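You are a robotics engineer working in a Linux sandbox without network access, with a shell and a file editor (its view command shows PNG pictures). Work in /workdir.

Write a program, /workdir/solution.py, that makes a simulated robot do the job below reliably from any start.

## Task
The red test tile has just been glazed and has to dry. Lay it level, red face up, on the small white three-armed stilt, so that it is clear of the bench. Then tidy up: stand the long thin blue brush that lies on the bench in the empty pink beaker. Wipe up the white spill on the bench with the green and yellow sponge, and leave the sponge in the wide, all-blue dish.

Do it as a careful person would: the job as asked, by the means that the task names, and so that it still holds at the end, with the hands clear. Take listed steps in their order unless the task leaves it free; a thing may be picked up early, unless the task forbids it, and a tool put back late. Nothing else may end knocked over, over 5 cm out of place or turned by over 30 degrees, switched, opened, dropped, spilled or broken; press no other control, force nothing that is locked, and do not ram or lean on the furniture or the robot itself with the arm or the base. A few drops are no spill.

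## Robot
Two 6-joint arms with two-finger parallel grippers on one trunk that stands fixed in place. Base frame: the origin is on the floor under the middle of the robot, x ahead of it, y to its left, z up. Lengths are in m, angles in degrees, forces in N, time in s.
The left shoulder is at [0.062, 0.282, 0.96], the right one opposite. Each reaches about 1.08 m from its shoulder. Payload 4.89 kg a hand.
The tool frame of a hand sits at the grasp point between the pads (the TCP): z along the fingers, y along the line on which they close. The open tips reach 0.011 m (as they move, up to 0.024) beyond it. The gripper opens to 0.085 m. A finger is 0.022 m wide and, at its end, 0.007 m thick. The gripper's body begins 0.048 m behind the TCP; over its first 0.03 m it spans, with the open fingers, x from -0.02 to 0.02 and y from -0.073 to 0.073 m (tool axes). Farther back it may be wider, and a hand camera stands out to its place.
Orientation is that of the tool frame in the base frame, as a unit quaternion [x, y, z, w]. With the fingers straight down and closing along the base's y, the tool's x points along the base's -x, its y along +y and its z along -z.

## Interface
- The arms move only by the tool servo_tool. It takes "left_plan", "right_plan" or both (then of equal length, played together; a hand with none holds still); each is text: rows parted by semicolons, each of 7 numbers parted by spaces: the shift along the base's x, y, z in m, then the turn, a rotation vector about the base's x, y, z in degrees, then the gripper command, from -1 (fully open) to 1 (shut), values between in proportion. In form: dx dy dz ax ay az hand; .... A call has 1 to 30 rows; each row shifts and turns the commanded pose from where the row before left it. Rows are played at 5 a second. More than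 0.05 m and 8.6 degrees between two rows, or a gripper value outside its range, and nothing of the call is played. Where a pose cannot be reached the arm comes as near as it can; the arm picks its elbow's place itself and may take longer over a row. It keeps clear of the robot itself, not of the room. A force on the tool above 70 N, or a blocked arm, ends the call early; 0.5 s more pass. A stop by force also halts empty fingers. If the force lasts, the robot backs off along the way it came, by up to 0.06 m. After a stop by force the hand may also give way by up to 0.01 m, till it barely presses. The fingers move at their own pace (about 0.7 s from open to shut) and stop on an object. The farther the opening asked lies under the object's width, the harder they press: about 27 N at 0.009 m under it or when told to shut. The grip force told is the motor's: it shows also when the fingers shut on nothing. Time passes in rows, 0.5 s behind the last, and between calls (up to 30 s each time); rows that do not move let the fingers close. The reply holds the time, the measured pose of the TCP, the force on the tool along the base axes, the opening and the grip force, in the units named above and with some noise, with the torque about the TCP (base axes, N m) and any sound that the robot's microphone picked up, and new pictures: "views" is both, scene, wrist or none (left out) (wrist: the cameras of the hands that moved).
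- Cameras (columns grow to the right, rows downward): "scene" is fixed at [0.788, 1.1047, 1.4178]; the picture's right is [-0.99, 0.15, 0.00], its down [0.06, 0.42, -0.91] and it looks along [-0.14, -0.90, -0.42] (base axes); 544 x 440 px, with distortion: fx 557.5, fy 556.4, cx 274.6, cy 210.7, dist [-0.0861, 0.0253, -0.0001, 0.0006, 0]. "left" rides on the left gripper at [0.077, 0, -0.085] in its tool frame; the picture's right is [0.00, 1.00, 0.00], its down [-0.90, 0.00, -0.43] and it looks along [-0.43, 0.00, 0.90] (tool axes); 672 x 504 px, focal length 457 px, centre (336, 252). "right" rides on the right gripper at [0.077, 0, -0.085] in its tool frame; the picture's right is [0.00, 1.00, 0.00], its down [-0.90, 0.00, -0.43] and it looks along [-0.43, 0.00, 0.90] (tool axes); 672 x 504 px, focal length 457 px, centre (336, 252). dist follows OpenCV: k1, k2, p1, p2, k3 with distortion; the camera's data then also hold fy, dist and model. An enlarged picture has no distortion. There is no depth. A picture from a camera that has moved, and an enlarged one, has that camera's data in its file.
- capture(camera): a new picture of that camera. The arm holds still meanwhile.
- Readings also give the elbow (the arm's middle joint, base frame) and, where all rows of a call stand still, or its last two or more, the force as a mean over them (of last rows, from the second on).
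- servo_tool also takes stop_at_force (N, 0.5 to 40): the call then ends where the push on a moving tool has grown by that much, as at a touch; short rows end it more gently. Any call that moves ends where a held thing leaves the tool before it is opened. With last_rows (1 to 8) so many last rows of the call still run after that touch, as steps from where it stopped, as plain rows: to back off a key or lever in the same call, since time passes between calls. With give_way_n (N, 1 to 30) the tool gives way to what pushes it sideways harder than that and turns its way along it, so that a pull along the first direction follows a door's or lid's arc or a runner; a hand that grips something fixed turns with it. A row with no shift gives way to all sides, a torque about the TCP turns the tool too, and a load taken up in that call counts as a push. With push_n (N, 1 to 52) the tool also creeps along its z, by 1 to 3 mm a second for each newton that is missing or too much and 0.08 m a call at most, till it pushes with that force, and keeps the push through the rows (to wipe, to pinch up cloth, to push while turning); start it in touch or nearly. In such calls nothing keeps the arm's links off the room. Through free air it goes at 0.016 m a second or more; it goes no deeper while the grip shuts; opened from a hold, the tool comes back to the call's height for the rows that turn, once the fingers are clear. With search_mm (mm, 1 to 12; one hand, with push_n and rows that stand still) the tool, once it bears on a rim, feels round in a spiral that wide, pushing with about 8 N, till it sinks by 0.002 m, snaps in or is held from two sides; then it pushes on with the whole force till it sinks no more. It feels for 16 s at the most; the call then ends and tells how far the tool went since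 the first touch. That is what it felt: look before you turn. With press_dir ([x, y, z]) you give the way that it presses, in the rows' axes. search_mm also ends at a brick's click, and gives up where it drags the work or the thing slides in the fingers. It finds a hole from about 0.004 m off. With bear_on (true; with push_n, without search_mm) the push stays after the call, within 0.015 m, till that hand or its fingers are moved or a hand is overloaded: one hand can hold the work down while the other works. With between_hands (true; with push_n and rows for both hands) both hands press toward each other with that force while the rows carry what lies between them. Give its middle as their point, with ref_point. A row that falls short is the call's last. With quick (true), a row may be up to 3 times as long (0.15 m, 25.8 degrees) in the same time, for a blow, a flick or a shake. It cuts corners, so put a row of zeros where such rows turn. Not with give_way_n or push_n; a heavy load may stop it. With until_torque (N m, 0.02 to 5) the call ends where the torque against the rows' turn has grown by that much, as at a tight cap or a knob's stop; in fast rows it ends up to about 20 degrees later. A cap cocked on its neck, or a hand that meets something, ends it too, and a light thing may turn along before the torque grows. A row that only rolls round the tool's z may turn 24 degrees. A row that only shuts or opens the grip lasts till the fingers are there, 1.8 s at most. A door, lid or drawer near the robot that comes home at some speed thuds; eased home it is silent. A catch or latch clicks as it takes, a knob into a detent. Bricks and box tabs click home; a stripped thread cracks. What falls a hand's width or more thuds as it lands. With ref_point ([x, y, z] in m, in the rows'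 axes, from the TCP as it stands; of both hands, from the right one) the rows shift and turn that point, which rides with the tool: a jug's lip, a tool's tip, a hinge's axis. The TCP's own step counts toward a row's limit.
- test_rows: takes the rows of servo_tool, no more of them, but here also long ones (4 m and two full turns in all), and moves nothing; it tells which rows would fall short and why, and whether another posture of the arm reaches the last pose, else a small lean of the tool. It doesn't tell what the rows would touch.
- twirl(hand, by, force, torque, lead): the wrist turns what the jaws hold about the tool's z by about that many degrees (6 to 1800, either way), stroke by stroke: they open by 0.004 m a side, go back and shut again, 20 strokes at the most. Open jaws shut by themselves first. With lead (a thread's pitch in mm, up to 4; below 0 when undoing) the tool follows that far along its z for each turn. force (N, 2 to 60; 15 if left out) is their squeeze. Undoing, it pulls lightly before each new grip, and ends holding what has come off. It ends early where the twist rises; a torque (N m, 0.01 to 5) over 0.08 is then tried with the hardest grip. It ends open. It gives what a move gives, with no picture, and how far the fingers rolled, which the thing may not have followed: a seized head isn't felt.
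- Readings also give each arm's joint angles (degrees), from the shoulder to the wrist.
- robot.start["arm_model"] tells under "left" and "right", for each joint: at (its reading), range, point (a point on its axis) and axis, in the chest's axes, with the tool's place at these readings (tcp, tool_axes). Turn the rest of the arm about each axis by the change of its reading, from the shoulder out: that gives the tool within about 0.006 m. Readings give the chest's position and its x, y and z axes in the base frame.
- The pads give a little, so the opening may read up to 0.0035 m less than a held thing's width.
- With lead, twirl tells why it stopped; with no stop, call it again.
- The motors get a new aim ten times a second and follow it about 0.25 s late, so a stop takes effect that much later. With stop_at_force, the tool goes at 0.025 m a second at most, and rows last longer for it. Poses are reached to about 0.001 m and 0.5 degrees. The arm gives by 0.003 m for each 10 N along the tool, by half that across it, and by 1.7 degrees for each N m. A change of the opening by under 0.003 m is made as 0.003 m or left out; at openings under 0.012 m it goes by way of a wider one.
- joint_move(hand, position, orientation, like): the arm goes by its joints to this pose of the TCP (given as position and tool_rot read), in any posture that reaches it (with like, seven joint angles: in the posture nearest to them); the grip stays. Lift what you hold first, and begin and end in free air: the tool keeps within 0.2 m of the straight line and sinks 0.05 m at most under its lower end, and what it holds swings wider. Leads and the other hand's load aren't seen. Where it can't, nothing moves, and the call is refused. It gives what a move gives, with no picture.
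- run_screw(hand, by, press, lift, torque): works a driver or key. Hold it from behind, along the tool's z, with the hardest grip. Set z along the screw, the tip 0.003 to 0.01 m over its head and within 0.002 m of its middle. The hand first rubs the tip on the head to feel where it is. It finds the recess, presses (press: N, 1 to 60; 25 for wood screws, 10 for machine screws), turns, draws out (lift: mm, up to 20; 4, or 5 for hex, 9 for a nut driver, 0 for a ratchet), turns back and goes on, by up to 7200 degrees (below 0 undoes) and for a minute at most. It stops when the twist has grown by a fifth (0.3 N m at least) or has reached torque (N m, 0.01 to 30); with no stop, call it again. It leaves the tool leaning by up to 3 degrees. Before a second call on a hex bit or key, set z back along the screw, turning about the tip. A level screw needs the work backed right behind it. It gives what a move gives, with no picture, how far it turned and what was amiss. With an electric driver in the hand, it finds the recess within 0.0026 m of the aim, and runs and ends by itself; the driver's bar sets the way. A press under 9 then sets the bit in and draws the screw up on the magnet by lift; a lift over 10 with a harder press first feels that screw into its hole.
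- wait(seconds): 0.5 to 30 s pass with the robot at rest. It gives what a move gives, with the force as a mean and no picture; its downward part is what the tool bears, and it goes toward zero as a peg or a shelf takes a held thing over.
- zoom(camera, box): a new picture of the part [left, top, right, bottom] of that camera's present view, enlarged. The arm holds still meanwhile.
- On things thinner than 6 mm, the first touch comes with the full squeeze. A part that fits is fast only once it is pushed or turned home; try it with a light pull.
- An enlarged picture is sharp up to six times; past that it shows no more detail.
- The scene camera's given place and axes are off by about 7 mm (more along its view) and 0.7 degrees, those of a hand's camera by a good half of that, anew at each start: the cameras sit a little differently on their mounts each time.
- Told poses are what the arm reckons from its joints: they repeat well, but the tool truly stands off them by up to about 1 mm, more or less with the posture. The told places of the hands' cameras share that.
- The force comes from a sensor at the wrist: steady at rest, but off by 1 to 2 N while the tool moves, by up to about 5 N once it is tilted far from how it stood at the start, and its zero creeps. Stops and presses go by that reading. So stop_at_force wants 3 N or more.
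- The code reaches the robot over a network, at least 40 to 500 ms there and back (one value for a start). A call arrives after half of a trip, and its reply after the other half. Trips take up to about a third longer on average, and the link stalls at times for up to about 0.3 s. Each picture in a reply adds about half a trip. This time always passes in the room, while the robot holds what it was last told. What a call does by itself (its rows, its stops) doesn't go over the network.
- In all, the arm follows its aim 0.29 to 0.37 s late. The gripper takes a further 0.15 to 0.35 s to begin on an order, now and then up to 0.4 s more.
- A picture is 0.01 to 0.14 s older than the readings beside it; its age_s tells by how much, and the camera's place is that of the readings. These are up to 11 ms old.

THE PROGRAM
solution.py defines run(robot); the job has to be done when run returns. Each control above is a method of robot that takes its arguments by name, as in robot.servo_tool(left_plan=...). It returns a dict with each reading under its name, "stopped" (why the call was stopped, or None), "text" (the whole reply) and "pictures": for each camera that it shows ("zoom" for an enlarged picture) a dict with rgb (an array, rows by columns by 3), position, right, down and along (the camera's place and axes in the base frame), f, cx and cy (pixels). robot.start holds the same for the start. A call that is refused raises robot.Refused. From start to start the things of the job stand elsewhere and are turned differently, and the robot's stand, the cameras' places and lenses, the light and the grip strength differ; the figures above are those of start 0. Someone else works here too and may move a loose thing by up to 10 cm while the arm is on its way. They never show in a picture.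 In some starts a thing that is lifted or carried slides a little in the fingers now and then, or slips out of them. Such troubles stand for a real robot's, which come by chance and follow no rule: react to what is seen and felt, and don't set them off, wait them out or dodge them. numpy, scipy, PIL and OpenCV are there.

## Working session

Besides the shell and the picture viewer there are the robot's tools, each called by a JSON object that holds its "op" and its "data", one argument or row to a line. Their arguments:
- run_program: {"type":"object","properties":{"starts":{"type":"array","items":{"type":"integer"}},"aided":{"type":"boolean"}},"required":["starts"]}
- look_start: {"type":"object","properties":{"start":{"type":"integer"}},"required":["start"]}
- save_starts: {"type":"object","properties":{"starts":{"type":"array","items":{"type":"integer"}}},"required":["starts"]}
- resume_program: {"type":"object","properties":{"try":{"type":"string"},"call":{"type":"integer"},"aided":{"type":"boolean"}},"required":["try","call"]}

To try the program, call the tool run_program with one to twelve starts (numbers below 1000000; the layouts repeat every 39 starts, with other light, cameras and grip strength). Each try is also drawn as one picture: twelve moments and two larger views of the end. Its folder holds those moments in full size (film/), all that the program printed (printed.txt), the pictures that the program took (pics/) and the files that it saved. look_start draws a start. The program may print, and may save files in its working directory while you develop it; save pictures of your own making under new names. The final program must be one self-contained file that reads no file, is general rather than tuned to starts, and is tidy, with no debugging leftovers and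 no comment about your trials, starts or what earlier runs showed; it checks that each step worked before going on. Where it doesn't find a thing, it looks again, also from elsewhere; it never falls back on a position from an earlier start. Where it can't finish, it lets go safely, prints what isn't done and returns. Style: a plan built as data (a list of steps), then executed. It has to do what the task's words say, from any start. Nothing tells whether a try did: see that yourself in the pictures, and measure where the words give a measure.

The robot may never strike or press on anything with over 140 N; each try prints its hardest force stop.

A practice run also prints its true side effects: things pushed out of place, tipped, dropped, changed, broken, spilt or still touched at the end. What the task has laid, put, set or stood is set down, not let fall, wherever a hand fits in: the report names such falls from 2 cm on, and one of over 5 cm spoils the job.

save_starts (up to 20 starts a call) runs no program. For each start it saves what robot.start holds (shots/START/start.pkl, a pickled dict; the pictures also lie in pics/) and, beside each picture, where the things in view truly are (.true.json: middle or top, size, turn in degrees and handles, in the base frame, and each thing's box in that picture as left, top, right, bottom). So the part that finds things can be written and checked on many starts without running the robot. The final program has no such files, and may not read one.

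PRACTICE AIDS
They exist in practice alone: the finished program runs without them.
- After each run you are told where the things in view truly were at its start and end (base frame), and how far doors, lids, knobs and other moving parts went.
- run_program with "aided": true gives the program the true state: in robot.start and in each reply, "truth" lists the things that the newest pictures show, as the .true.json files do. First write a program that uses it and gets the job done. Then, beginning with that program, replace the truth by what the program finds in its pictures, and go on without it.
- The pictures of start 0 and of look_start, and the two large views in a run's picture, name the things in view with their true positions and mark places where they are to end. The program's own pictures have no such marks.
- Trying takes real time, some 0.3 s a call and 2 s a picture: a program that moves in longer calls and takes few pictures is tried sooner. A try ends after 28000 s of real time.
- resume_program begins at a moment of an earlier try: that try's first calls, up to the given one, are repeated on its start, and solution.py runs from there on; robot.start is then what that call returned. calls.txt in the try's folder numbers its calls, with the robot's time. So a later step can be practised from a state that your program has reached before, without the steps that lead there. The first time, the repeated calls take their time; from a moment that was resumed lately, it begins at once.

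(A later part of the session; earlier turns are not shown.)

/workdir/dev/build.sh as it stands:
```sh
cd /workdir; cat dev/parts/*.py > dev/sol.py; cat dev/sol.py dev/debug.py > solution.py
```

```bash
cd /workdir; wc -l dev/parts/*; cat dev/parts/60_worker.py
```

```text
   34 dev/parts/00_head.py
  214 dev/parts/10_geom.py
  352 dev/parts/20_vision.py
  189 dev/parts/30_world.py
   93 dev/parts/40_arm.py
  258 dev/parts/50_choose.py
  476 dev/parts/60_worker.py
 1616 total
# ---------------------------------------------------------------- the work

JOB_THINGS = ("tile", "stilt", "brush", "beaker", "sponge", "dish", "spill")
BYSTANDERS = ("pan", "plaque")


def disc(place, radius, cell, height=0.0):
    """Points that fill a level disc round a place."""
    span = np.arange(-radius, radius + cell / 2, cell)
    points = grid(span + place[0], span + place[1], (BENCH + height,))
    return points[apart(points, place) <= radius]


def some(points, count=17):
    return points[np.linspace(0, len(points) - 1, count).astype(int)]


class Worker:
    def __init__(self, robot):
        self.robot, self.world, self.lookout = robot, World(), Lookout(robot)
        self.arms = self.left, self.right = Arm(robot, "left"), Arm(robot, "right")
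        self.finished, self.last_seen = set(), np.zeros(3)
        self.stain, self.whiteness = None, None

    # ---- getting about

    def go(self, arm, pose):
        """Take a hand to a pose. Close to the beaker it goes in short steps, with a glance before each."""
        if travel_cost(arm.pose, pose) > 0.002:
            for via in self.world.route(arm.linkage, arm.pose, pose, arm.front, arm.load):
                leg = line(arm.pose, via, int(travel_cost(arm.pose, via) / 0.05) + 2)
                for index in np.flatnonzero(self.world.beaker_margin(leg[1:], arm.front) < 0.02):
                    if index:
                        arm.move(leg[index])
                    if self.beaker_has_moved():
                        raise Trouble("the beaker has been moved")
                arm.move(via)

    def park(self, arm):
        self.go(arm, np.array([0.38, 0.47 * arm.linkage.side, 1.25, 0, 0, 0]))

    def travel(self, arm, pose):
        """Take one hand to a pose, with the other out of its way."""
        if self.lookout.sighting is None:
            self.beaker_has_moved()
        self.park(self.right if arm is self.left else self.left)
        self.go(arm, pose)

    # ---- looking

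    def beaker_has_moved(self):
        """Glance at the beaker with the fixed camera, and note its place."""
        before = self.world.places.get("beaker")
        if before is None:
            return False
        self.world.note("beaker", "beaker", self.lookout.follow(before))
        return apart(self.world.places["beaker"], before) > 0

    def get_bearings(self):
        """Calibrate the hand cameras and find the extruder, which tells where all fittings are."""
        for arm, y in ((self.left, 0.14), (self.right, -0.14)):
            pictures = [self.robot.start["pictures"][arm.name]]
            self.travel(arm, np.array([0.48, y, 1.24, 0, 0, 0]))
            arm.mount_error = mount_error(pictures + [arm.picture()], arm.frame)
        shape = SHAPES["extruder"]
        for arm, y, yaw in ((self.right, -0.13, 0), (self.right, -0.3, 15), (self.left, 0.05, -15)):
            self.travel(arm, np.array([0.5, y, 1.22, yaw, 15, 0]))
            place, score = find(shape, arm.view(), (0.5, 1.3, -0.5, 0.2), seeds=4)
            if score > shape.enough:
                break
        else:
            raise Trouble("the bench's machines are not to be seen")
        for _ in range(2):
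            ahead = min(place[0] - 0.24, self.right.pose[0] + 0.16)
            self.travel(self.right, np.array([ahead, place[1], 1.14, 0, 15, 0]))
            closer, score = find(shape, self.right.view(), around(place, 0.3), seeds=4)
            place = closer if score > shape.enough else place
        self.world.anchor = place

    def view_of(self, points, reach, arms=None, **options):
        """A view of some points, by that one of the arms which can see them best."""
        arms = arms or [arm for arm in self.arms if arm.load] or self.arms
        options = [(*best_viewpoint(self.world, arm, some(points), reach, **options), arm) for arm in arms]
        pose, _, arm = max(options, key=lambda option: option[1])
        if pose is None:
            raise Trouble("no hand can get a view")
        self.travel(arm, pose)
        return arm.view()

    def view_from_near(self, arm, points, near, **options):
        """A view by an arm that stays close to the pose that it is to work from."""
        level = arm.load and arm.load.name != "brush"
        attitudes = near[3:] + grid((0, -20, 20), (0,) if level else (0, -15, 15, -30, 30, -45, 45), (0,))
        return self.view_of(points, 0.2, [arm], near=near, attitudes=attitudes, **options)

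    def outline_of(self, name):
        """The points that a camera has to see to find a thing."""
        return located(self.world.frame(name), np.vstack([probe.less for probe in self.world.shape(name).probes]))

    def spot(self, view, name, area):
        """Note where a thing is if it shows in a view, even in part; tells whether it does."""
        shape, view = self.world.shape(name), view.lowered(self.world.seat(name)[1])
        look, place, score = recognise(name, view, area)
        near, fit = refit(shape, view, self.world.places[name])
        share = view.match(shape.probes, bench_frame(near))[1]
        if fit > shape.enough * max(share, 0.55) and not score > max(fit, shape.enough):
            look, place = self.world.looks[name], near
        elif score <= shape.enough:
            return False
        self.world.note(name, look, place)
        return True

    def survey(self, wanted, everywhere=False):
        """Look over the bench patch by patch, and then again from elsewhere, till all wanted is found."""
        if self.world.anchor is None:
            self.get_bearings()
        x0, x1, y0, y1 = self.world.area
        patches = grid(np.linspace(x0, x1, 5)[1::2], np.linspace(y0, y1, 9)[1::2], (0,))
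        order = patches[:, 1] + 0.1 * patches[:, 0] if everywhere else apart(patches, self.last_seen)
        eyes = [[] for _ in patches]
        scores = {name: SHAPES[name].enough for name in (*wanted, *BYSTANDERS) if name not in self.world.places}
        for index in np.tile(np.argsort(order), 3):
            if all(name in self.world.places for name in wanted) and (all(eyes) or not everywhere):
                return
            points = disc(patches[index], 0.17, 0.04, 0.01)
            view = self.view_of(points[distance(points, self.world.fittings()) > 0.005], 0.42, unlike=eyes[index])
            eyes[index].append(view.eye)
            for name in scores:
                look, place, score = recognise(name, view, self.world.area)
                if score > scores[name]:
                    self.world.note(name, look, place)
                    scores[name] = score
        missing = [name for name in wanted if name not in self.world.places]
        if missing:
            raise Trouble(f"the {' and the '.join(missing)} can't be found")

    def forget(self, name):
        self.last_seen = self.world.places.pop(name)

    def locate(self, name, view, arm=None):
        """Bring a thing's place up to date from a view, else from round about; tells how far it was off."""
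        before = self.world.places[name]
        area, unseen, eyes = around(before, 0.22), disc(before, 0.13, 0.03), [view.eye]
        for other in set(self.world.places) - self.finished - {name, "spill"}:
            if self.world.looks[other] in SHAPES and apart(self.world.places[other], before) < 0.2:
                self.spot(view, other, area)
        while not self.spot(view, name, area):
            if len(eyes) > 3:
                self.forget(name)
                raise Trouble(f"the {name} is no longer where it was")
            if arm and arm.load:
                view = self.view_from_near(arm, unseen, arm.pose, subject=name, unlike=eyes)
            else:
                view = self.view_of(unseen, 0.33, subject=name, unlike=eyes)
            eyes.append(view.eye)
        print("locate", name, len(eyes), (self.world.places[name] - before).round(4))
        return float(apart(self.world.places[name], before)) if len(eyes) == 1 else np.inf

    def look_at(self, name, reach=0.25):
        return self.view_of(self.outline_of(name), reach, subject=name)

    def recheck(self, name):
        return self.locate(name, self.look_at(name))

    # ---- taking hold

    def hold(self, name, bases):
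        """The arm that holds a thing in such a way that it can take it to each of the bases."""
        looked = False
        for _ in range(9):
            self.survey(bases)
            for arm in self.arms:
                if arm.load and arm.load.name == name:
                    return arm
            self.survey([name])
            choice = best_grip(self.world, self.arms, name, [goal_at(base, self.world.places[base]) for base in bases])
            if choice:
                self.pick(name, *choice)
            elif looked:
                self.bring_closer(name, (0.6, self.world.places[bases[-1]][1] / 3))
            else:
                self.recheck(bases[-1])
                self.recheck(name)
                looked = True
        raise Trouble(f"no good grip on the {name} was found")

    def bring_closer(self, name, near):
        """Get a thing to an open place that both arms reach: lifted there, or else drawn out."""
        goal = goal_at("bench", open_place(self.world, name, near))
        choice = best_grip(self.world, self.arms, name, [goal])
        if choice:
            if self.pick(name, *choice):
                self.lower(choice[0], goal)
        elif name == "sponge":
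            nudge = self.world.looks[name] == "sponge on edge" and best_nudge(self.world, self.arms, name)
            if nudge:
                self.push_over(*nudge)
            else:
                self.draw_out(name)
            self.recheck(name)
        else:
            raise Trouble(f"the {name} is out of reach")

    def draw_out(self, name):
        """Pinch the sponge low down and draw it along the bench into the open.

        If it is caught, a firm grip and a short tug free it first; a firm grip would roll it over on a longer way.
        """
        arm, _, entry, _, _ = best_pull(self.world, self.arms, name)
        if self.locate(name, self.view_from_near(arm, self.outline_of(name), entry, subject=name)) > 0.02:
            return
        arm, opening, entry, pose, end = best_pull(self.world, [arm], name)
        arm.set_opening(opening)
        self.travel(arm, entry)
        if arm.touch(pose, force=10, stride=0.004) and arm.pose[2] > pose[2] + 0.006:
            raise Trouble(f"the fingers met something on their way to the {name}")
        stopped = None
        if self.world.is_caught(name):
            arm.set_opening(0.016)
            stopped = arm.glide(pose + (end - pose) * 0.07 / apart(pose, end), 0.005)
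        if not stopped:
            arm.set_opening(1.35 * self.world.body(name)[4])
            arm.glide(end, 0.008)
        self.world.places[name] = self.world.places[name] + (*(arm.pose - pose)[:2], 0)
        arm.set_opening(opening)
        arm.move(shifted(arm.pose, (entry - pose)[:3]), stride=0.008)
        arm.set_opening(OPEN)

    def push_over(self, arm, start, end):
        arm.set_opening(0)
        self.travel(arm, shifted(start, 0.035 * UP))
        if not arm.touch(start, stride=0.004):
            arm.touch(end, force=8, stride=0.004)
        arm.move(shifted(arm.pose, 0.05 * UP), stride=0.012)
        arm.set_opening(OPEN)

    def pick(self, name, arm, grip):
        """Grip a thing and lift it; False if it turns out to lie elsewhere, so that the grip is to be chosen anew."""
        handling = grip.handling
        pose, room = room_to_grip(self.world, arm, name, grip)
        arm.set_opening(OPEN)
        for close in (False, True):
            hover = backed(pose, grip.standoff)
            if close:
                arm.set_opening(handling.approach)
                self.travel(arm, hover)
            view = arm.view() if close else self.view_from_near(arm, self.outline_of(name), hover, subject=name)
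            moved, earlier = self.locate(name, view), pose
            pose, room = room_to_grip(self.world, arm, name, grip)
            if moved > 0.015 or abs(pose[3] - earlier[3]) > 12 or room < TIGHT_ROOM or self.world.is_caught(name):
                return False
        arm.move(backed(pose, grip.standoff))
        self.reach_down(arm, pose, name)
        arm.set_opening(handling.asked)
        arm.load = Load(name, np.linalg.inv(arm.frame) @ self.world.frame(name), handling.width)
        self.forget(name)
        if not arm.holding or abs(arm.width - handling.width) > (0.012 if handling.asked else 0.0045):
            arm.load = None
            raise Trouble(f"the fingers missed the {name}")
        arm.move(shifted(arm.pose, 0.025 * UP), stride=0.005)
        self.check_load(arm)
        return True

    def reach_down(self, arm, pose, name):
        """Bring the open fingers round a thing; for a thin one, they feel for the bench first."""
        tips = located(hand_frame(pose), tip_corners(arm.opening))[:, 2].min() - BENCH
        thin = tips < 0.008
        stop = shifted(pose, (0.004 - tips) * UP) if thin else pose
        if arm.touch(stop, stride=0.004):
            if arm.pose[2] > max(pose[2], stop[2]) + 0.003:
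                raise Trouble(f"the fingers met something on their way to the {name}")
            pose = shifted(arm.pose, max(tips, 0.001) * UP) if thin else arm.pose
        elif thin and arm.touch(shifted(pose, -(tips + 0.003) * UP), stride=0.001):
            print("felt", name, round(arm.pose[2] + tips - pose[2], 4))
            pose[2] = np.clip(arm.pose[2] + tips, pose[2] - 0.0015, pose[2] + 0.002)
        arm.move(pose, stride=0.003)

    def check_load(self, arm):
        """Make sure that the load is still held, and see how it sits in the fingers now."""
        load, view = arm.load, arm.view(of_load=True)
        if not arm.holding:
            raise Trouble(f"the {load.name} has slipped out")
        shape, held = self.world.shape(load.name), arm.frame @ load.frame
        pads = arm.frame @ frame(origin=(0, 0, tip_reach(arm.width) - 0.004))
        seen, score = fit_in_space(shape, [view], held, pads, (0.002, 0, 0.002, 0, 3, 0))
        before, share = view.match(shape.probes, held[None])
        print("load", load.name, arm.width, arm.squeeze, before.round(2), share.round(2), round(score, 2), (pose_of(np.linalg.inv(pads) @ seen @ np.linalg.inv(held) @ pads @ hand_frame(np.zeros(6)))[[0, 2, 4]] * (1000, 1000, 1)).round(1))

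    # ---- putting down

    def pose_for(self, arm, goal):
        poses, room = room_to_put(self.world, arm, arm.load, goal)
        if room.max() < TIGHT_ROOM:
            raise Trouble(f"the {arm.load.name} can't be put down as it is held")
        merit = np.minimum(room, AMPLE_ROOM) - 0.02 * travel_cost(poses, arm.pose)
        return poses[np.argmax(merit - (room < min(room.max(), 0.012)))]

    def put(self, name, base):
        """Take a thing to its base, which is looked at once more just before it is set down."""
        arm = self.hold(name, [base])
        for _ in range(4):
            goal = goal_at(base, self.world.places[base])
            hover = shifted(self.pose_for(arm, goal), goal.hover * UP)
            if self.locate(base, self.view_from_near(arm, self.outline_of(base), hover, subject=base), arm) < 0.02:
                return self.lower(arm, goal_at(base, self.world.places[base]))
        raise Trouble(f"the {base} is not seen in the same place twice")

    def lower(self, arm, goal):
        """Set the load down by touch, let go and draw back."""
        name = arm.load.name
        self.travel(arm, shifted(self.pose_for(arm, goal), goal.hover * UP))
        self.check_load(arm)
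        pose = self.pose_for(arm, goal)
        arm.move(shifted(pose, goal.hover * UP))
        if goal.base == "beaker" and self.beaker_has_moved():
            raise Trouble("the beaker has been moved")
        blocked = arm.touch(shifted(pose, 0.01 * UP), stride=0.005)
        met = blocked or arm.touch(shifted(pose, -0.004 * UP), force=3, stride=0.001)
        print("lower", name, blocked, met, round(arm.pose[2] - pose[2], 4))
        if blocked or (goal.base == "stilt" and not met) or (goal.base == "beaker" and self.beaker_has_moved()):
            arm.move(shifted(pose, goal.hover * UP), stride=0.01)
            raise Trouble(f"the {name} did not come down on the {goal.base} as it should")
        place = place_of(arm.frame @ arm.load.frame)
        arm.set_opening(0.075 if name == "sponge" else min(arm.width + 0.022, OPEN))
        arm.load = None
        self.world.note(name, "brush standing" if goal.base == "beaker" else self.world.looks[name], place)
        arm.move(backed(arm.pose, goal.retreat), stride=0.012)
        arm.set_opening(OPEN)

    def free_hands(self):
        """After trouble: draw the hands back, set down what they still hold, and open them."""
        for arm in self.arms:
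            arm.read(self.robot.wait(seconds=0.5))
            if arm.holding:
                arm.glide(shifted(arm.pose, 0.02 * UP), 0.005)
                self.lower(arm, goal_at("bench", open_place(self.world, arm.load.name, arm.pose)))
            else:
                if arm.load:
                    self.last_seen, arm.load = arm.pose, None
                arm.set_opening(min(arm.width + 0.02, OPEN))
                if arm.pose[2] < BENCH + 0.1:
                    arm.glide(backed(arm.pose, 0.05), 0.01)
                arm.set_opening(OPEN)

    # ---- wiping

    def see_stain(self):
        """Look at the whole of the spill's place, and note the points that are white."""
        unseen = disc(self.world.places["spill"], 0.075, 0.002)
        unseen = unseen[distance(unseen, self.world.solids(("spill", "bench"))) > 0.01]
        count, stain, eyes = len(unseen), [], []
        while len(unseen) > 0.03 * count and len(eyes) < 4:
            loaded = [arm for arm in self.arms if arm.load]
            view = (self.view_from_near(loaded[0], unseen, loaded[0].pose, unlike=eyes) if loaded
                    else self.view_of(unseen, 0.28, unlike=eyes))
            eyes.append(view.eye)
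            white = np.min([view.sample("white", unseen + 0.0015 * way) for way in circle(1, 0, 4)[1]], 0)
            if self.whiteness is None:
                self.whiteness = np.nanpercentile(white, 85)
            stain.append(unseen[white > 0.55 * self.whiteness])
            unseen = unseen[np.isnan(white)]
        self.stain = np.vstack(stain)
        print("stain", len(self.stain), len(unseen), count, len(eyes), self.whiteness)

    def wipe(self, name, base):
        """Press the sponge on the bench and take it to and fro over what is still white."""
        self.survey([base])
        if self.stain is None:
            self.see_stain()
        arm = self.hold(name, [base, "dish"])
        for overshoot in (0.02, 0.01, 0.0):
            way, room = wiping_way(self.world, arm, self.stain, overshoot)
            if room > LEAST_ROOM:
                break
        else:
            raise Trouble("there is no room to wipe")
        self.travel(arm, shifted(way[0], 0.02 * UP))
        self.check_load(arm)
        arm.touch(shifted(way[0], -0.006 * UP), force=6)
        sunk = arm.pose[2] - way[0, 2]
        print("wipe", round(sunk, 4), len(way))
        for pose in way[1:]:
            arm.move(shifted(pose, sunk * UP), stride=0.012)
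        arm.move(shifted(arm.pose, 0.03 * UP), stride=0.008)

    # ---- checking the results

    def rests_level(self, name, base):
        """Seen from two sides, the tile is level, clear of the bench and over the stilt's middle."""
        views = [self.look_at(name, 0.18)]
        self.locate(name, views[0])
        views.append(self.view_of(self.outline_of(name), 0.18, subject=name, unlike=[views[0].eye]))
        guess = self.world.frame(name)
        seen, score = fit_in_space(SHAPES[name], views, guess, guess, (0.002, 0.002, 0.002, 2, 2, 2))
        height, off = seen[2, 3] - BENCH, apart(seen[:3, 3], self.world.places[base])
        tilt = np.degrees(np.arccos(min(seen[2, 2], 1)))
        print("level", round(score, 2), round(height, 4), round(off, 4), round(tilt, 1))
        return score > 0.4 and height > 0.002 and tilt < 8 and off < 0.012

    def stands_in(self, name, base):
        """Seen from above, the blue handle shows in the mouth of the beaker."""
        view = self.look_at(base)
        self.locate(base, view)
        mouth = disc(self.world.places[base], BEAKER_RADIUS - 0.005, 0.001, BEAKER_HEIGHT)
        blue = np.sum(view.sample("blue", mouth) > 0.3)
        print("blue", blue)
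        if blue > 40:
            return True
        self.forget(name)
        return False

    def is_clean(self, name, base):
        self.see_stain()
        return len(self.stain) < 5

    def lies_in(self, name, base):
        view = self.look_at(name)
        self.locate(name, view)
        self.spot(view, base, around(self.world.places[base], 0.2))
        print("in dish", apart(self.world.places[name], self.world.places[base]))
        return apart(self.world.places[name], self.world.places[base]) < 0.02


# ---------------------------------------------------------------- the plan

@dataclass
class Step:
    aim: str
    action: callable
    check: callable
    things: tuple
    attempts: int = 8


PLAN = [
    Step("lay the tile level on the stilt", Worker.put, Worker.rests_level, ("tile", "stilt")),
    Step("stand the brush in the beaker", Worker.put, Worker.stands_in, ("brush", "beaker")),
    Step("wipe up the spill", Worker.wipe, Worker.is_clean, ("sponge", "spill")),
    Step("leave the sponge in the dish", Worker.put, Worker.lies_in, ("sponge", "dish")),
]


def attempt(action, *arguments):
    """Run an action; gives whether it went without trouble, and its result."""
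    try:
        return True, action(*arguments)
    except Trouble as trouble:
        print(f"Trouble: {trouble}.")
        return False, None


def carry_out(worker, step):
    """Work at a step till its check confirms it; tells whether it did."""
    worker.finished -= set(step.things)
    for _ in range(step.attempts):
        smooth, _ = attempt(step.action, worker, *step.things)
        if smooth:
            smooth, confirmed = attempt(step.check, worker, *step.things)
            if confirmed:
                return True
        if not smooth:
            attempt(worker.free_hands)
    attempt(worker.free_hands)
    return False


def run(robot):
    worker = Worker(robot)
    attempt(worker.survey, JOB_THINGS, True)
    for step in PLAN:
        if not carry_out(worker, step):
            print(f"Not done: {step.aim}.")
        elif step.action is Worker.put:
            worker.finished |= set(step.things)
    for arm in worker.arms:
        attempt(worker.park, arm)
```

```bash
cd /workdir; sh dev/build.sh; for s in 27 66 105 144 183 222; do echo == $s; cut -c1-150 runs/021_start$s/log.txt; done
```

```text
== 27
[0] layout 27
[0] S 0 left 0.07 [0.996, 0.057, 0.914, 25.655, 22.5, -18.0] [-0.2  0. ]
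[2] sight 0.69 [-0.013 -0.001]
[6] in [-0.0, -0.0, -1.0] 0.0703 0.0 [0.0, 0.2, 1.0]
[8] shut [-0.0, 0.0, 1.0] 0.0163 19.7 [-2.4, 2.5, 5.1]
[8] side 0.014
[10] 1 [-10.0, 1.0, 3.0] 0.0127 20.8 [1.5, 3.6, 4.5]
[12] 2 [-19.0, 0.0, 3.0] 0.0127 20.3 [5.5, 4.0, 3.9]
[14] 3 [-30.0, 1.0, 3.0] 0.0103 14.5 [6.2, 5.7, 3.7]
[18] 4 [-39.0, 0.0, 3.0] 0.01 13.5 [9.9, 6.6, 3.9]
[20] 5 [-49.0, 0.0, 2.0] 0.0096 14.0 [13.0, 8.1, 3.1]
[24] 6 [-62.0, -2.0, 3.0] 0.0024 9.4 [8.0, 4.9, 3.0]
[26] 7 [-69.0, 1.0, 2.0] 0.0024 9.9 [10.8, 5.5, 2.4]
[30] 8 [-79.0, 1.0, 2.0] 0.0024 9.6 [15.3, 7.8, 1.6]
[31] STOPPED stopped in row 3 (left hand): the held thing left the tool; the commanded pose is now the measured one ['glide', 'play']
[32] 9 [-94.0, -4.0, 2.0] 0.0 0.1 [0.1, 0.6, 0.2]
[32] stopped in row 3 (left hand): the held thing left the tool; the commanded pose is now the measured one
[38] locate sponge 1 [-0.003  -0.0033 -2.75  ]
[38] sponge True
[38] calls 38 pics 4 real 371 cpu 2 clock [54.4]
== 66
[0] layout 27
[0] S 1 left 0.07 [0.996, 0.057, 0.914, 25.655, 22.5, -18.0] [-0.2  0. ]
[2] sight 0.66 [-0.002  0.005]
[6] in [-0.0, -0.0, -0.0] 0.0703 0.0 [-0.3, -0.6, 0.5]
[8] shut [-0.0, 1.0, 2.0] 0.0141 23.6 [-2.5, 2.4, 5.1]
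[8] side 0.014
[10] 1 [-9.0, -7.0, 2.0] 0.0132 21.1 [1.6, 6.9, 4.3]
[12] 2 [-19.0, -13.0, 2.0] 0.0132 21.2 [5.8, 10.2, 3.7]
[14] 3 [-29.0, -13.0, 3.0] 0.0076 19.3 [6.4, 9.8, 3.6]
[18] 4 [-39.0, -14.0, 3.0] 0.0076 18.9 [10.9, 10.2, 1.8]
[20] 5 [-50.0, -14.0, 3.0] 0.0067 16.6 [11.6, 9.3, 2.7]
[24] 6 [-59.0, -13.0, 2.0] 0.004 11.3 [13.8, 11.6, 1.0]
[25] STOPPED stopped in row 3 (left hand): the held thing left the tool; the commanded pose is now the measured one ['glide', 'play']
[26] 7 [-75.0, -21.0, 3.0] 0.0008 0.0 [-0.4, -0.9, 0.3]
[28] stopped in row 3 (left hand): the held thing left the tool; the commanded pose is now the measured one
[36] locate sponge 1 [-7.000000e-04  1.500000e-03  1.765952e+02]
[36] sponge True
[36] calls 36 pics 4 real 334 cpu 2 clock [50.0]
== 105
[0] layout 27
[0] S 2 left 0.07 [0.996, 0.057, 0.914, 25.655, 22.5, -18.0] [-0.2  0. ]
[2] sight 0.68 [0.019 0.031]
[6] in [1.0, 0.0, -1.0] 0.0703 0.1 [0.3, -0.7, 0.3]
[8] shut [-0.0, 2.0, 3.0] 0.0113 36.7 [-1.8, 3.1, 6.1]
[8] side 0.014
[10] 1 [-8.0, 1.0, 3.0] 0.0103 32.7 [1.9, 4.2, 5.0]
[12] 2 [-19.0, -0.0, 3.0] 0.0103 32.4 [6.3, 4.9, 4.8]
[14] 3 [-30.0, 1.0, 3.0] 0.0067 34.9 [7.4, 7.1, 4.1]
[18] 4 [-38.0, 0.0, 2.0] 0.0067 35.0 [11.7, 6.9, 4.3]
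[20] waited [-38.0, 0.0, 2.0] 0.0067 34.5 [11.6, 7.4, 3.7]
[22] 5 [-49.0, 1.0, 2.0] 0.0065 33.9 [14.8, 8.5, 2.4]
[24] waited [-49.0, 1.0, 2.0] 0.0065 33.9 [14.6, 8.7, 2.4]
[28] 6 [-59.0, 1.0, 2.0] 0.0065 33.4 [18.6, 10.8, 1.7]
[30] 7 [-69.0, 1.0, 3.0] 0.0065 33.1 [23.5, 12.5, 1.2]
[34] 8 [-80.0, 0.0, 3.0] 0.006 31.8 [23.1, 11.3, 1.6]
[36] 9 [-97.0, -7.0, 4.0] 0.006 31.5 [2.4, 0.3, 4.6]
[38] 10 [-100.0, -1.0, 3.0] 0.006 30.9 [2.5, -1.4, 4.4]
[40] 11 [-110.0, 0.0, 3.0] 0.006 31.1 [3.6, -0.6, 4.5]
[42] 12 [-121.0, -0.0, 3.0] 0.006 31.6 [3.3, 0.0, 4.6]
[51] locate sponge 2 [-9.920000e-02 -1.460000e-02  1.775952e+02]
[51] sponge False
[51] calls 51 pics 5 real 711 cpu 2 clock [96.7]
== 144
[0] layout 27
[0] S 3 left 0.07 [0.996, 0.057, 0.914, 25.655, 22.5, -18.0] [-0.2  0. ]
[2] sight 0.68 [0.004 0.018]
[6] in [-0.0, 0.0, -0.0] 0.0704 0.0 [-2.2, 0.8, 1.6]
[8] shut [0.0, 1.0, 3.0] 0.0136 25.8 [-4.6, 4.3, 6.0]
[8] side 0.014
[10] 1 [-9.0, 1.0, 3.0] 0.0128 22.8 [0.5, 3.7, 5.5]
[12] 2 [-19.0, 0.0, 3.0] 0.0123 21.7 [3.8, 5.3, 4.9]
[14] 3 [-30.0, 1.0, 3.0] 0.0103 12.4 [4.7, 7.5, 5.6]
[18] 4 [-39.0, 0.0, 3.0] 0.0103 12.5 [8.1, 7.3, 4.8]
[19] STOPPED stopped in row 3 (left hand): the held thing left the tool; the commanded pose is now the measured one ['glide', 'play']
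[20] 5 [-53.0, -3.0, 1.0] 0.0073 0.1 [-0.9, 1.4, 3.2]
[22] stopped in row 3 (left hand): the held thing left the tool; the commanded pose is now the measured one
[28] locate sponge 1 [-7.000000e-03 -5.000000e-04  1.793452e+02]
[28] sponge True
[28] calls 28 pics 3 real 270 cpu 2 clock [42.2]
== 183
[0] layout 27
[0] S 4 left 0.07 [0.996, 0.057, 0.914, 25.655, 22.5, -18.0] [-0.2  0. ]
[2] sight 0.66 [ 0.001 -0.004]
[6] in [1.0, 0.0, -1.0] 0.0705 0.1 [-0.4, 0.3, 1.0]
[8] shut [0.0, 1.0, 2.0] 0.014 23.7 [-2.1, 2.3, 6.9]
[8] side 0.014
[10] 1 [-9.0, -7.0, 3.0] 0.0133 21.4 [1.6, 8.2, 4.3]
[12] 2 [-18.0, -12.0, 3.0] 0.0133 21.4 [6.1, 10.7, 4.8]
[14] 3 [-30.0, -13.0, 3.0] 0.0073 25.6 [7.3, 12.1, 4.9]
[18] 4 [-38.0, -13.0, 2.0] 0.0068 26.3 [12.3, 12.3, 3.3]
[20] waited [-38.0, -13.0, 2.0] 0.0068 25.1 [11.9, 12.0, 3.6]
[22] 5 [-50.0, -15.0, 3.0] 0.006 25.9 [11.8, 10.7, 2.7]
[24] waited [-50.0, -15.0, 3.0] 0.006 25.6 [12.0, 10.7, 2.6]
[28] 6 [-59.0, -13.0, 2.0] 0.0031 22.4 [15.2, 10.9, 1.8]
[30] 7 [-69.0, -13.0, 2.0] 0.0029 21.7 [16.9, 13.7, 1.0]
[34] 8 [-79.0, -14.0, 2.0] 0.0023 21.6 [20.2, 13.9, 0.3]
[36] 9 [-90.0, -8.0, 3.0] 0.0023 20.9 [21.3, 12.2, 0.4]
[38] 10 [-107.0, -14.0, 4.0] 0.0023 21.0 [0.9, -0.5, 2.9]
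[40] 11 [-110.0, -8.0, 3.0] 0.0021 21.2 [0.8, 0.0, 2.9]
[42] 12 [-120.0, -7.0, 3.0] 0.0021 21.0 [1.0, -0.2, 3.3]
[48] locate sponge 1 [-5.230000e-02 -2.860000e-02  1.695952e+02]
[48] sponge False
[48] calls 48 pics 4 real 687 cpu 2 clock [91.3]
== 222
[0] layout 27
[0] S 5 left 0.07 [0.996, 0.057, 0.914, 25.655, 22.5, -18.0] [-0.2  0. ]
[2] sight 0.66 [-0.006  0.021]
[6] in [1.0, 0.0, -1.0] 0.0704 0.3 [-0.6, -0.4, 1.7]
[8] shut [1.0, 1.0, 3.0] 0.0156 20.7 [-2.5, 2.0, 5.7]
[8] side 0.014
[10] 1 [-9.0, 1.0, 6.0] 0.0141 16.7 [1.7, 2.9, 3.1]
[12] 2 [-20.0, 1.0, 9.0] 0.0084 22.0 [3.4, 5.1, 1.6]
[14] 3 [-29.0, -0.0, 13.0] 0.0077 20.0 [4.6, 5.6, -1.1]
[18] 4 [-40.0, 0.0, 19.0] 0.0044 14.2 [4.8, 5.4, -1.5]
[20] 5 [-49.0, 1.0, 22.0] 0.004 13.9 [7.2, 6.3, -2.4]
[24] 6 [-59.0, 1.0, 22.0] 0.004 12.9 [10.5, 7.5, -2.8]
[25] STOPPED stopped in row 3 (left hand): the held thing left the tool; the commanded pose is now the measured one ['glide', 'play']
[26] 7 [-74.0, -4.0, 26.0] 0.0 0.1 [-0.5, -0.3, 1.7]
[28] stopped in row 3 (left hand): the held thing left the tool; the commanded pose is now the measured one
[34] locate sponge 1 [-3.e-03 -8.e-04 -4.e+00]
[34] sponge True
[34] calls 34 pics 4 real 306 cpu 3 clock [48.0]
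```

```bash
cd /workdir; for s in 28 67 106 145 184 223; do echo == $s; cut -c1-150 runs/021_start$s/log.txt; done
```

```text
== 28
[0] layout 28
[0] S 0 left 0.07 [0.82, -0.038, 0.911, 15.854, 37.5, -12.0] [-0.24  0.  ]
[2] sight 0.59 [0.011 0.001]
[7] in [-0.0, 1.0, -0.0] 0.0703 0.2 [0.6, 0.6, -1.0]
[9] shut [-1.0, 2.0, 4.0] 0.0109 39.9 [-2.5, 3.3, 6.5]
[9] side 0.008
[11] 1 [-8.0, 0.0, 3.0] 0.0109 40.1 [2.9, 4.9, 6.5]
[13] 2 [-19.0, -0.0, 3.0] 0.0109 39.6 [8.1, 4.2, 5.8]
[15] 3 [-29.0, 1.0, 2.0] 0.0096 34.3 [10.1, 5.3, 5.8]
[19] 4 [-38.0, 1.0, 3.0] 0.0096 34.2 [13.7, 6.6, 4.9]
[21] 5 [-49.0, 1.0, 2.0] 0.0079 26.3 [15.9, 9.0, 3.4]
[25] 6 [-59.0, 0.0, 2.0] 0.0076 25.1 [18.6, 9.9, 1.4]
[27] 7 [-72.0, -2.0, 2.0] 0.0023 14.2 [11.9, 6.4, 1.5]
[31] 8 [-79.0, 1.0, 3.0] 0.0023 14.8 [14.4, 6.9, -0.8]
[33] 9 [-95.0, -5.0, 3.0] 0.002 13.7 [1.1, -0.1, 0.2]
[35] 10 [-100.0, 1.0, 2.0] 0.002 13.7 [0.4, -0.4, 0.3]
[37] 11 [-110.0, 0.0, 4.0] 0.002 12.8 [0.5, 0.2, 0.0]
[39] 12 [-120.0, -0.0, 3.0] 0.002 13.4 [1.3, 0.5, -0.2]
[46] locate sponge 1 [-3.620000e-02  8.700000e-03  2.558958e+02]
[46] sponge True
[46] calls 46 pics 4 real 557 cpu 5 clock [69.8]
== 67
[0] layout 28
[0] S 1 left 0.07 [0.82, -0.038, 0.911, 15.854, 37.5, -12.0] [-0.24  0.  ]
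[2] sight 0.68 [0.008 0.004]
[7] in [-0.0, 1.0, 0.0] 0.0704 0.0 [0.2, 1.4, -0.4]
[9] shut [-1.0, 2.0, 4.0] 0.0104 42.5 [-2.3, 4.7, 7.3]
[9] side 0.008
[11] 1 [-8.0, -5.0, 3.0] 0.0108 43.1 [3.0, 9.6, 7.2]
[13] 2 [-18.0, -8.0, 2.0] 0.0108 42.6 [8.2, 9.3, 6.2]
[15] 3 [-29.0, -8.0, 2.0] 0.0088 42.1 [9.3, 10.3, 5.6]
[19] 4 [-39.0, -7.0, 3.0] 0.0072 37.1 [14.1, 11.0, 4.4]
[21] 5 [-48.0, -8.0, 3.0] 0.0072 36.8 [18.9, 12.4, 3.3]
[25] 6 [-60.0, -8.0, 2.0] 0.0072 37.2 [18.4, 10.8, 3.4]
[27] 7 [-77.0, -14.0, 2.0] 0.0028 14.6 [0.0, 1.0, 1.1]
[31] 8 [-80.0, -8.0, 3.0] 0.0024 14.1 [0.2, 0.3, 0.1]
[33] 9 [-90.0, -4.0, 3.0] 0.0024 13.6 [0.5, 0.5, -0.2]
[35] 10 [-100.0, -4.0, 3.0] 0.0024 14.1 [0.9, 1.0, -0.5]
[37] 11 [-111.0, -3.0, 3.0] 0.002 14.2 [0.8, 0.7, -0.4]
[39] 12 [-119.0, -4.0, 3.0] 0.002 13.7 [0.9, 1.0, -0.5]
[45] locate sponge 1 [-7.330000e-02  2.100000e-02  2.578958e+02]
[45] sponge True
[45] calls 45 pics 4 real 603 cpu 5 clock [78.5]
== 106
[0] layout 28
[0] S 2 left 0.07 [0.82, -0.038, 0.911, 15.854, 37.5, -12.0] [-0.24  0.  ]
[2] sight 0.71 [-0.008 -0.017]
[6] in [-0.0, -1.0, 0.0] 0.0704 0.2 [-1.2, -0.4, 1.7]
[8] shut [-0.0, -1.0, 4.0] 0.0116 32.0 [-3.1, 2.5, 7.7]
[8] side 0.008
[10] 1 [-9.0, 0.0, 3.0] 0.0116 32.1 [3.0, 0.7, 8.3]
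[12] 2 [-19.0, 1.0, 3.0] 0.0104 28.2 [4.0, 3.1, 7.6]
[14] 3 [-28.0, 1.0, 3.0] 0.0104 27.6 [9.4, 2.5, 7.4]
[18] 4 [-39.0, 1.0, 3.0] 0.0092 25.0 [10.9, 4.7, 8.5]
[20] waited [-39.0, 1.0, 3.0] 0.0088 22.5 [10.4, 4.3, 8.8]
[22] 5 [-51.0, -0.0, 1.0] 0.0048 11.7 [10.0, 6.2, 5.9]
[24] waited [-51.0, -0.0, 1.0] 0.0048 11.3 [9.6, 6.2, 6.0]
[28] 6 [-59.0, 0.0, 2.0] 0.0036 10.1 [11.3, 5.8, 2.6]
[29] STOPPED stopped in row 3 (left hand): the held thing left the tool; the commanded pose is now the measured one ['glide', 'play']
[30] 7 [-71.0, -2.0, 3.0] 0.0 27.4 [3.4, 1.0, 2.3]
[32] stopped in row 3 (left hand): the held thing left the tool; the commanded pose is now the measured one
[38] locate sponge 1 [ 2.00e-04 -5.50e-03 -1.25e+00]
[38] sponge True
[38] calls 38 pics 4 real 712 cpu 5 clock [86.3]
== 145
[0] layout 28
[0] S 3 left 0.07 [0.82, -0.038, 0.911, 15.854, 37.5, -12.0] [-0.24  0.  ]
[2] sight 0.71 [-0.009 -0.01 ]
[7] in [0.0, -1.0, -1.0] 0.0704 0.3 [-1.8, 0.9, 2.5]
[9] shut [-0.0, -0.0, 3.0] 0.0165 16.2 [-4.4, 2.6, 7.8]
[9] side 0.008
[11] 1 [-8.0, 0.0, 3.0] 0.0165 15.5 [0.7, 2.4, 6.8]
[13] 2 [-19.0, 0.0, 3.0] 0.0136 15.8 [3.2, 4.2, 6.1]
[15] 3 [-28.0, 1.0, 3.0] 0.0136 15.8 [6.8, 4.0, 6.6]
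[19] 4 [-41.0, -0.0, 2.0] 0.0097 6.5 [3.9, 3.5, 4.7]
[20] STOPPED stopped in row 2 (left hand): the held thing left the tool; the commanded pose is now the measured one ['glide', 'play']
[21] 5 [-51.0, -2.0, 1.0] 0.0073 0.1 [0.1, 0.4, 2.2]
[23] stopped in row 2 (left hand): the held thing left the tool; the commanded pose is now the measured one
[29] locate sponge 1 [-3.600000e-03  3.000000e-04  1.796458e+02]
[29] sponge True
[29] calls 29 pics 3 real 339 cpu 5 clock [50.8]
== 184
[0] layout 28
[0] S 4 left 0.07 [0.82, -0.038, 0.911, 15.854, 37.5, -12.0] [-0.24  0.  ]
[2] sight 0.69 [-0.003 -0.016]
[7] in [-0.0, -0.0, -0.0] 0.0703 0.1 [1.1, -3.3, 2.0]
[9] shut [-1.0, 0.0, 4.0] 0.0129 28.5 [-2.2, 0.1, 8.1]
[9] side 0.008
[11] 1 [-8.0, -6.0, 2.0] 0.0129 28.7 [3.3, 4.5, 9.1]
[13] 2 [-18.0, -7.0, 3.0] 0.0125 28.1 [8.0, 3.7, 7.5]
[15] 3 [-29.0, -8.0, 3.0] 0.0112 23.9 [11.0, 4.2, 7.1]
[19] 4 [-38.0, -7.0, 2.0] 0.0099 20.1 [13.6, 6.2, 7.1]
[21] waited [-38.0, -7.0, 2.0] 0.0096 20.1 [13.6, 6.2, 7.0]
[23] 5 [-49.0, -9.0, 3.0] 0.0063 22.0 [16.0, 5.7, 6.1]
[25] waited [-49.0, -9.0, 3.0] 0.0063 21.6 [15.8, 5.9, 6.1]
[29] 6 [-59.0, -7.0, 3.0] 0.0063 22.5 [19.4, 6.9, 4.8]
[31] 7 [-70.0, -8.0, 3.0] 0.0063 21.6 [19.4, 6.1, 4.9]
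[35] 8 [-86.0, -14.0, 4.0] 0.0059 20.7 [3.7, -3.5, 5.3]
[37] 9 [-90.0, -4.0, 3.0] 0.0059 20.9 [3.4, -4.8, 6.2]
[39] 10 [-100.0, -5.0, 3.0] 0.0059 20.8 [3.8, -4.1, 5.3]
[41] 11 [-110.0, -4.0, 3.0] 0.0059 21.1 [4.2, -4.1, 5.7]
[43] 12 [-121.0, -4.0, 3.0] 0.004 17.9 [2.2, -3.5, 5.2]
[49] locate sponge 1 [-6.480000e-02 -4.150000e-02  2.983958e+02]
[49] sponge False
[49] calls 49 pics 4 real 825 cpu 5 clock [106.4]
== 223
[0] layout 28
[0] S 5 left 0.07 [0.82, -0.038, 0.911, 15.854, 37.5, -12.0] [-0.24  0.  ]
[2] sight 0.66 [-0.006  0.008]
[7] in [0.0, 1.0, -0.0] 0.0703 0.3 [-0.6, 0.8, 0.7]
[9] shut [-1.0, 1.0, 4.0] 0.0136 22.9 [-3.5, 4.4, 7.0]
[9] side 0.008
[11] 1 [-8.0, 0.0, 5.0] 0.0136 22.7 [2.0, 4.1, 4.7]
[13] 2 [-19.0, 1.0, 9.0] 0.0119 18.6 [4.0, 5.8, 1.8]
[15] 3 [-29.0, 0.0, 15.0] 0.0049 25.9 [4.9, 5.8, 0.3]
[19] 4 [-39.0, 1.0, 18.0] 0.0049 25.5 [7.5, 6.8, -1.8]
[21] 5 [-48.0, 1.0, 21.0] 0.0049 25.5 [9.9, 8.5, -3.4]
[25] 6 [-59.0, 1.0, 23.0] 0.0049 25.8 [13.4, 9.7, -3.8]
[27] 7 [-71.0, -1.0, 23.0] 0.0046 25.1 [13.0, 8.8, -3.7]
[31] 8 [-85.0, -4.0, 26.0] 0.0038 24.9 [0.2, 0.8, 0.7]
[33] 9 [-90.0, -0.0, 23.0] 0.0038 24.3 [-0.1, 0.5, 0.6]
[35] 10 [-100.0, 1.0, 24.0] 0.0038 24.6 [0.1, 0.5, 0.5]
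[37] 11 [-110.0, -0.0, 23.0] 0.0038 24.5 [-0.1, 0.7, 0.3]
[39] 12 [-120.0, -0.0, 23.0] 0.0038 24.3 [-0.1, 0.7, 0.5]
[58] the sponge is no longer where it was
[58] calls 58 pics 7 real 649 cpu 7 clock [91.3]
```

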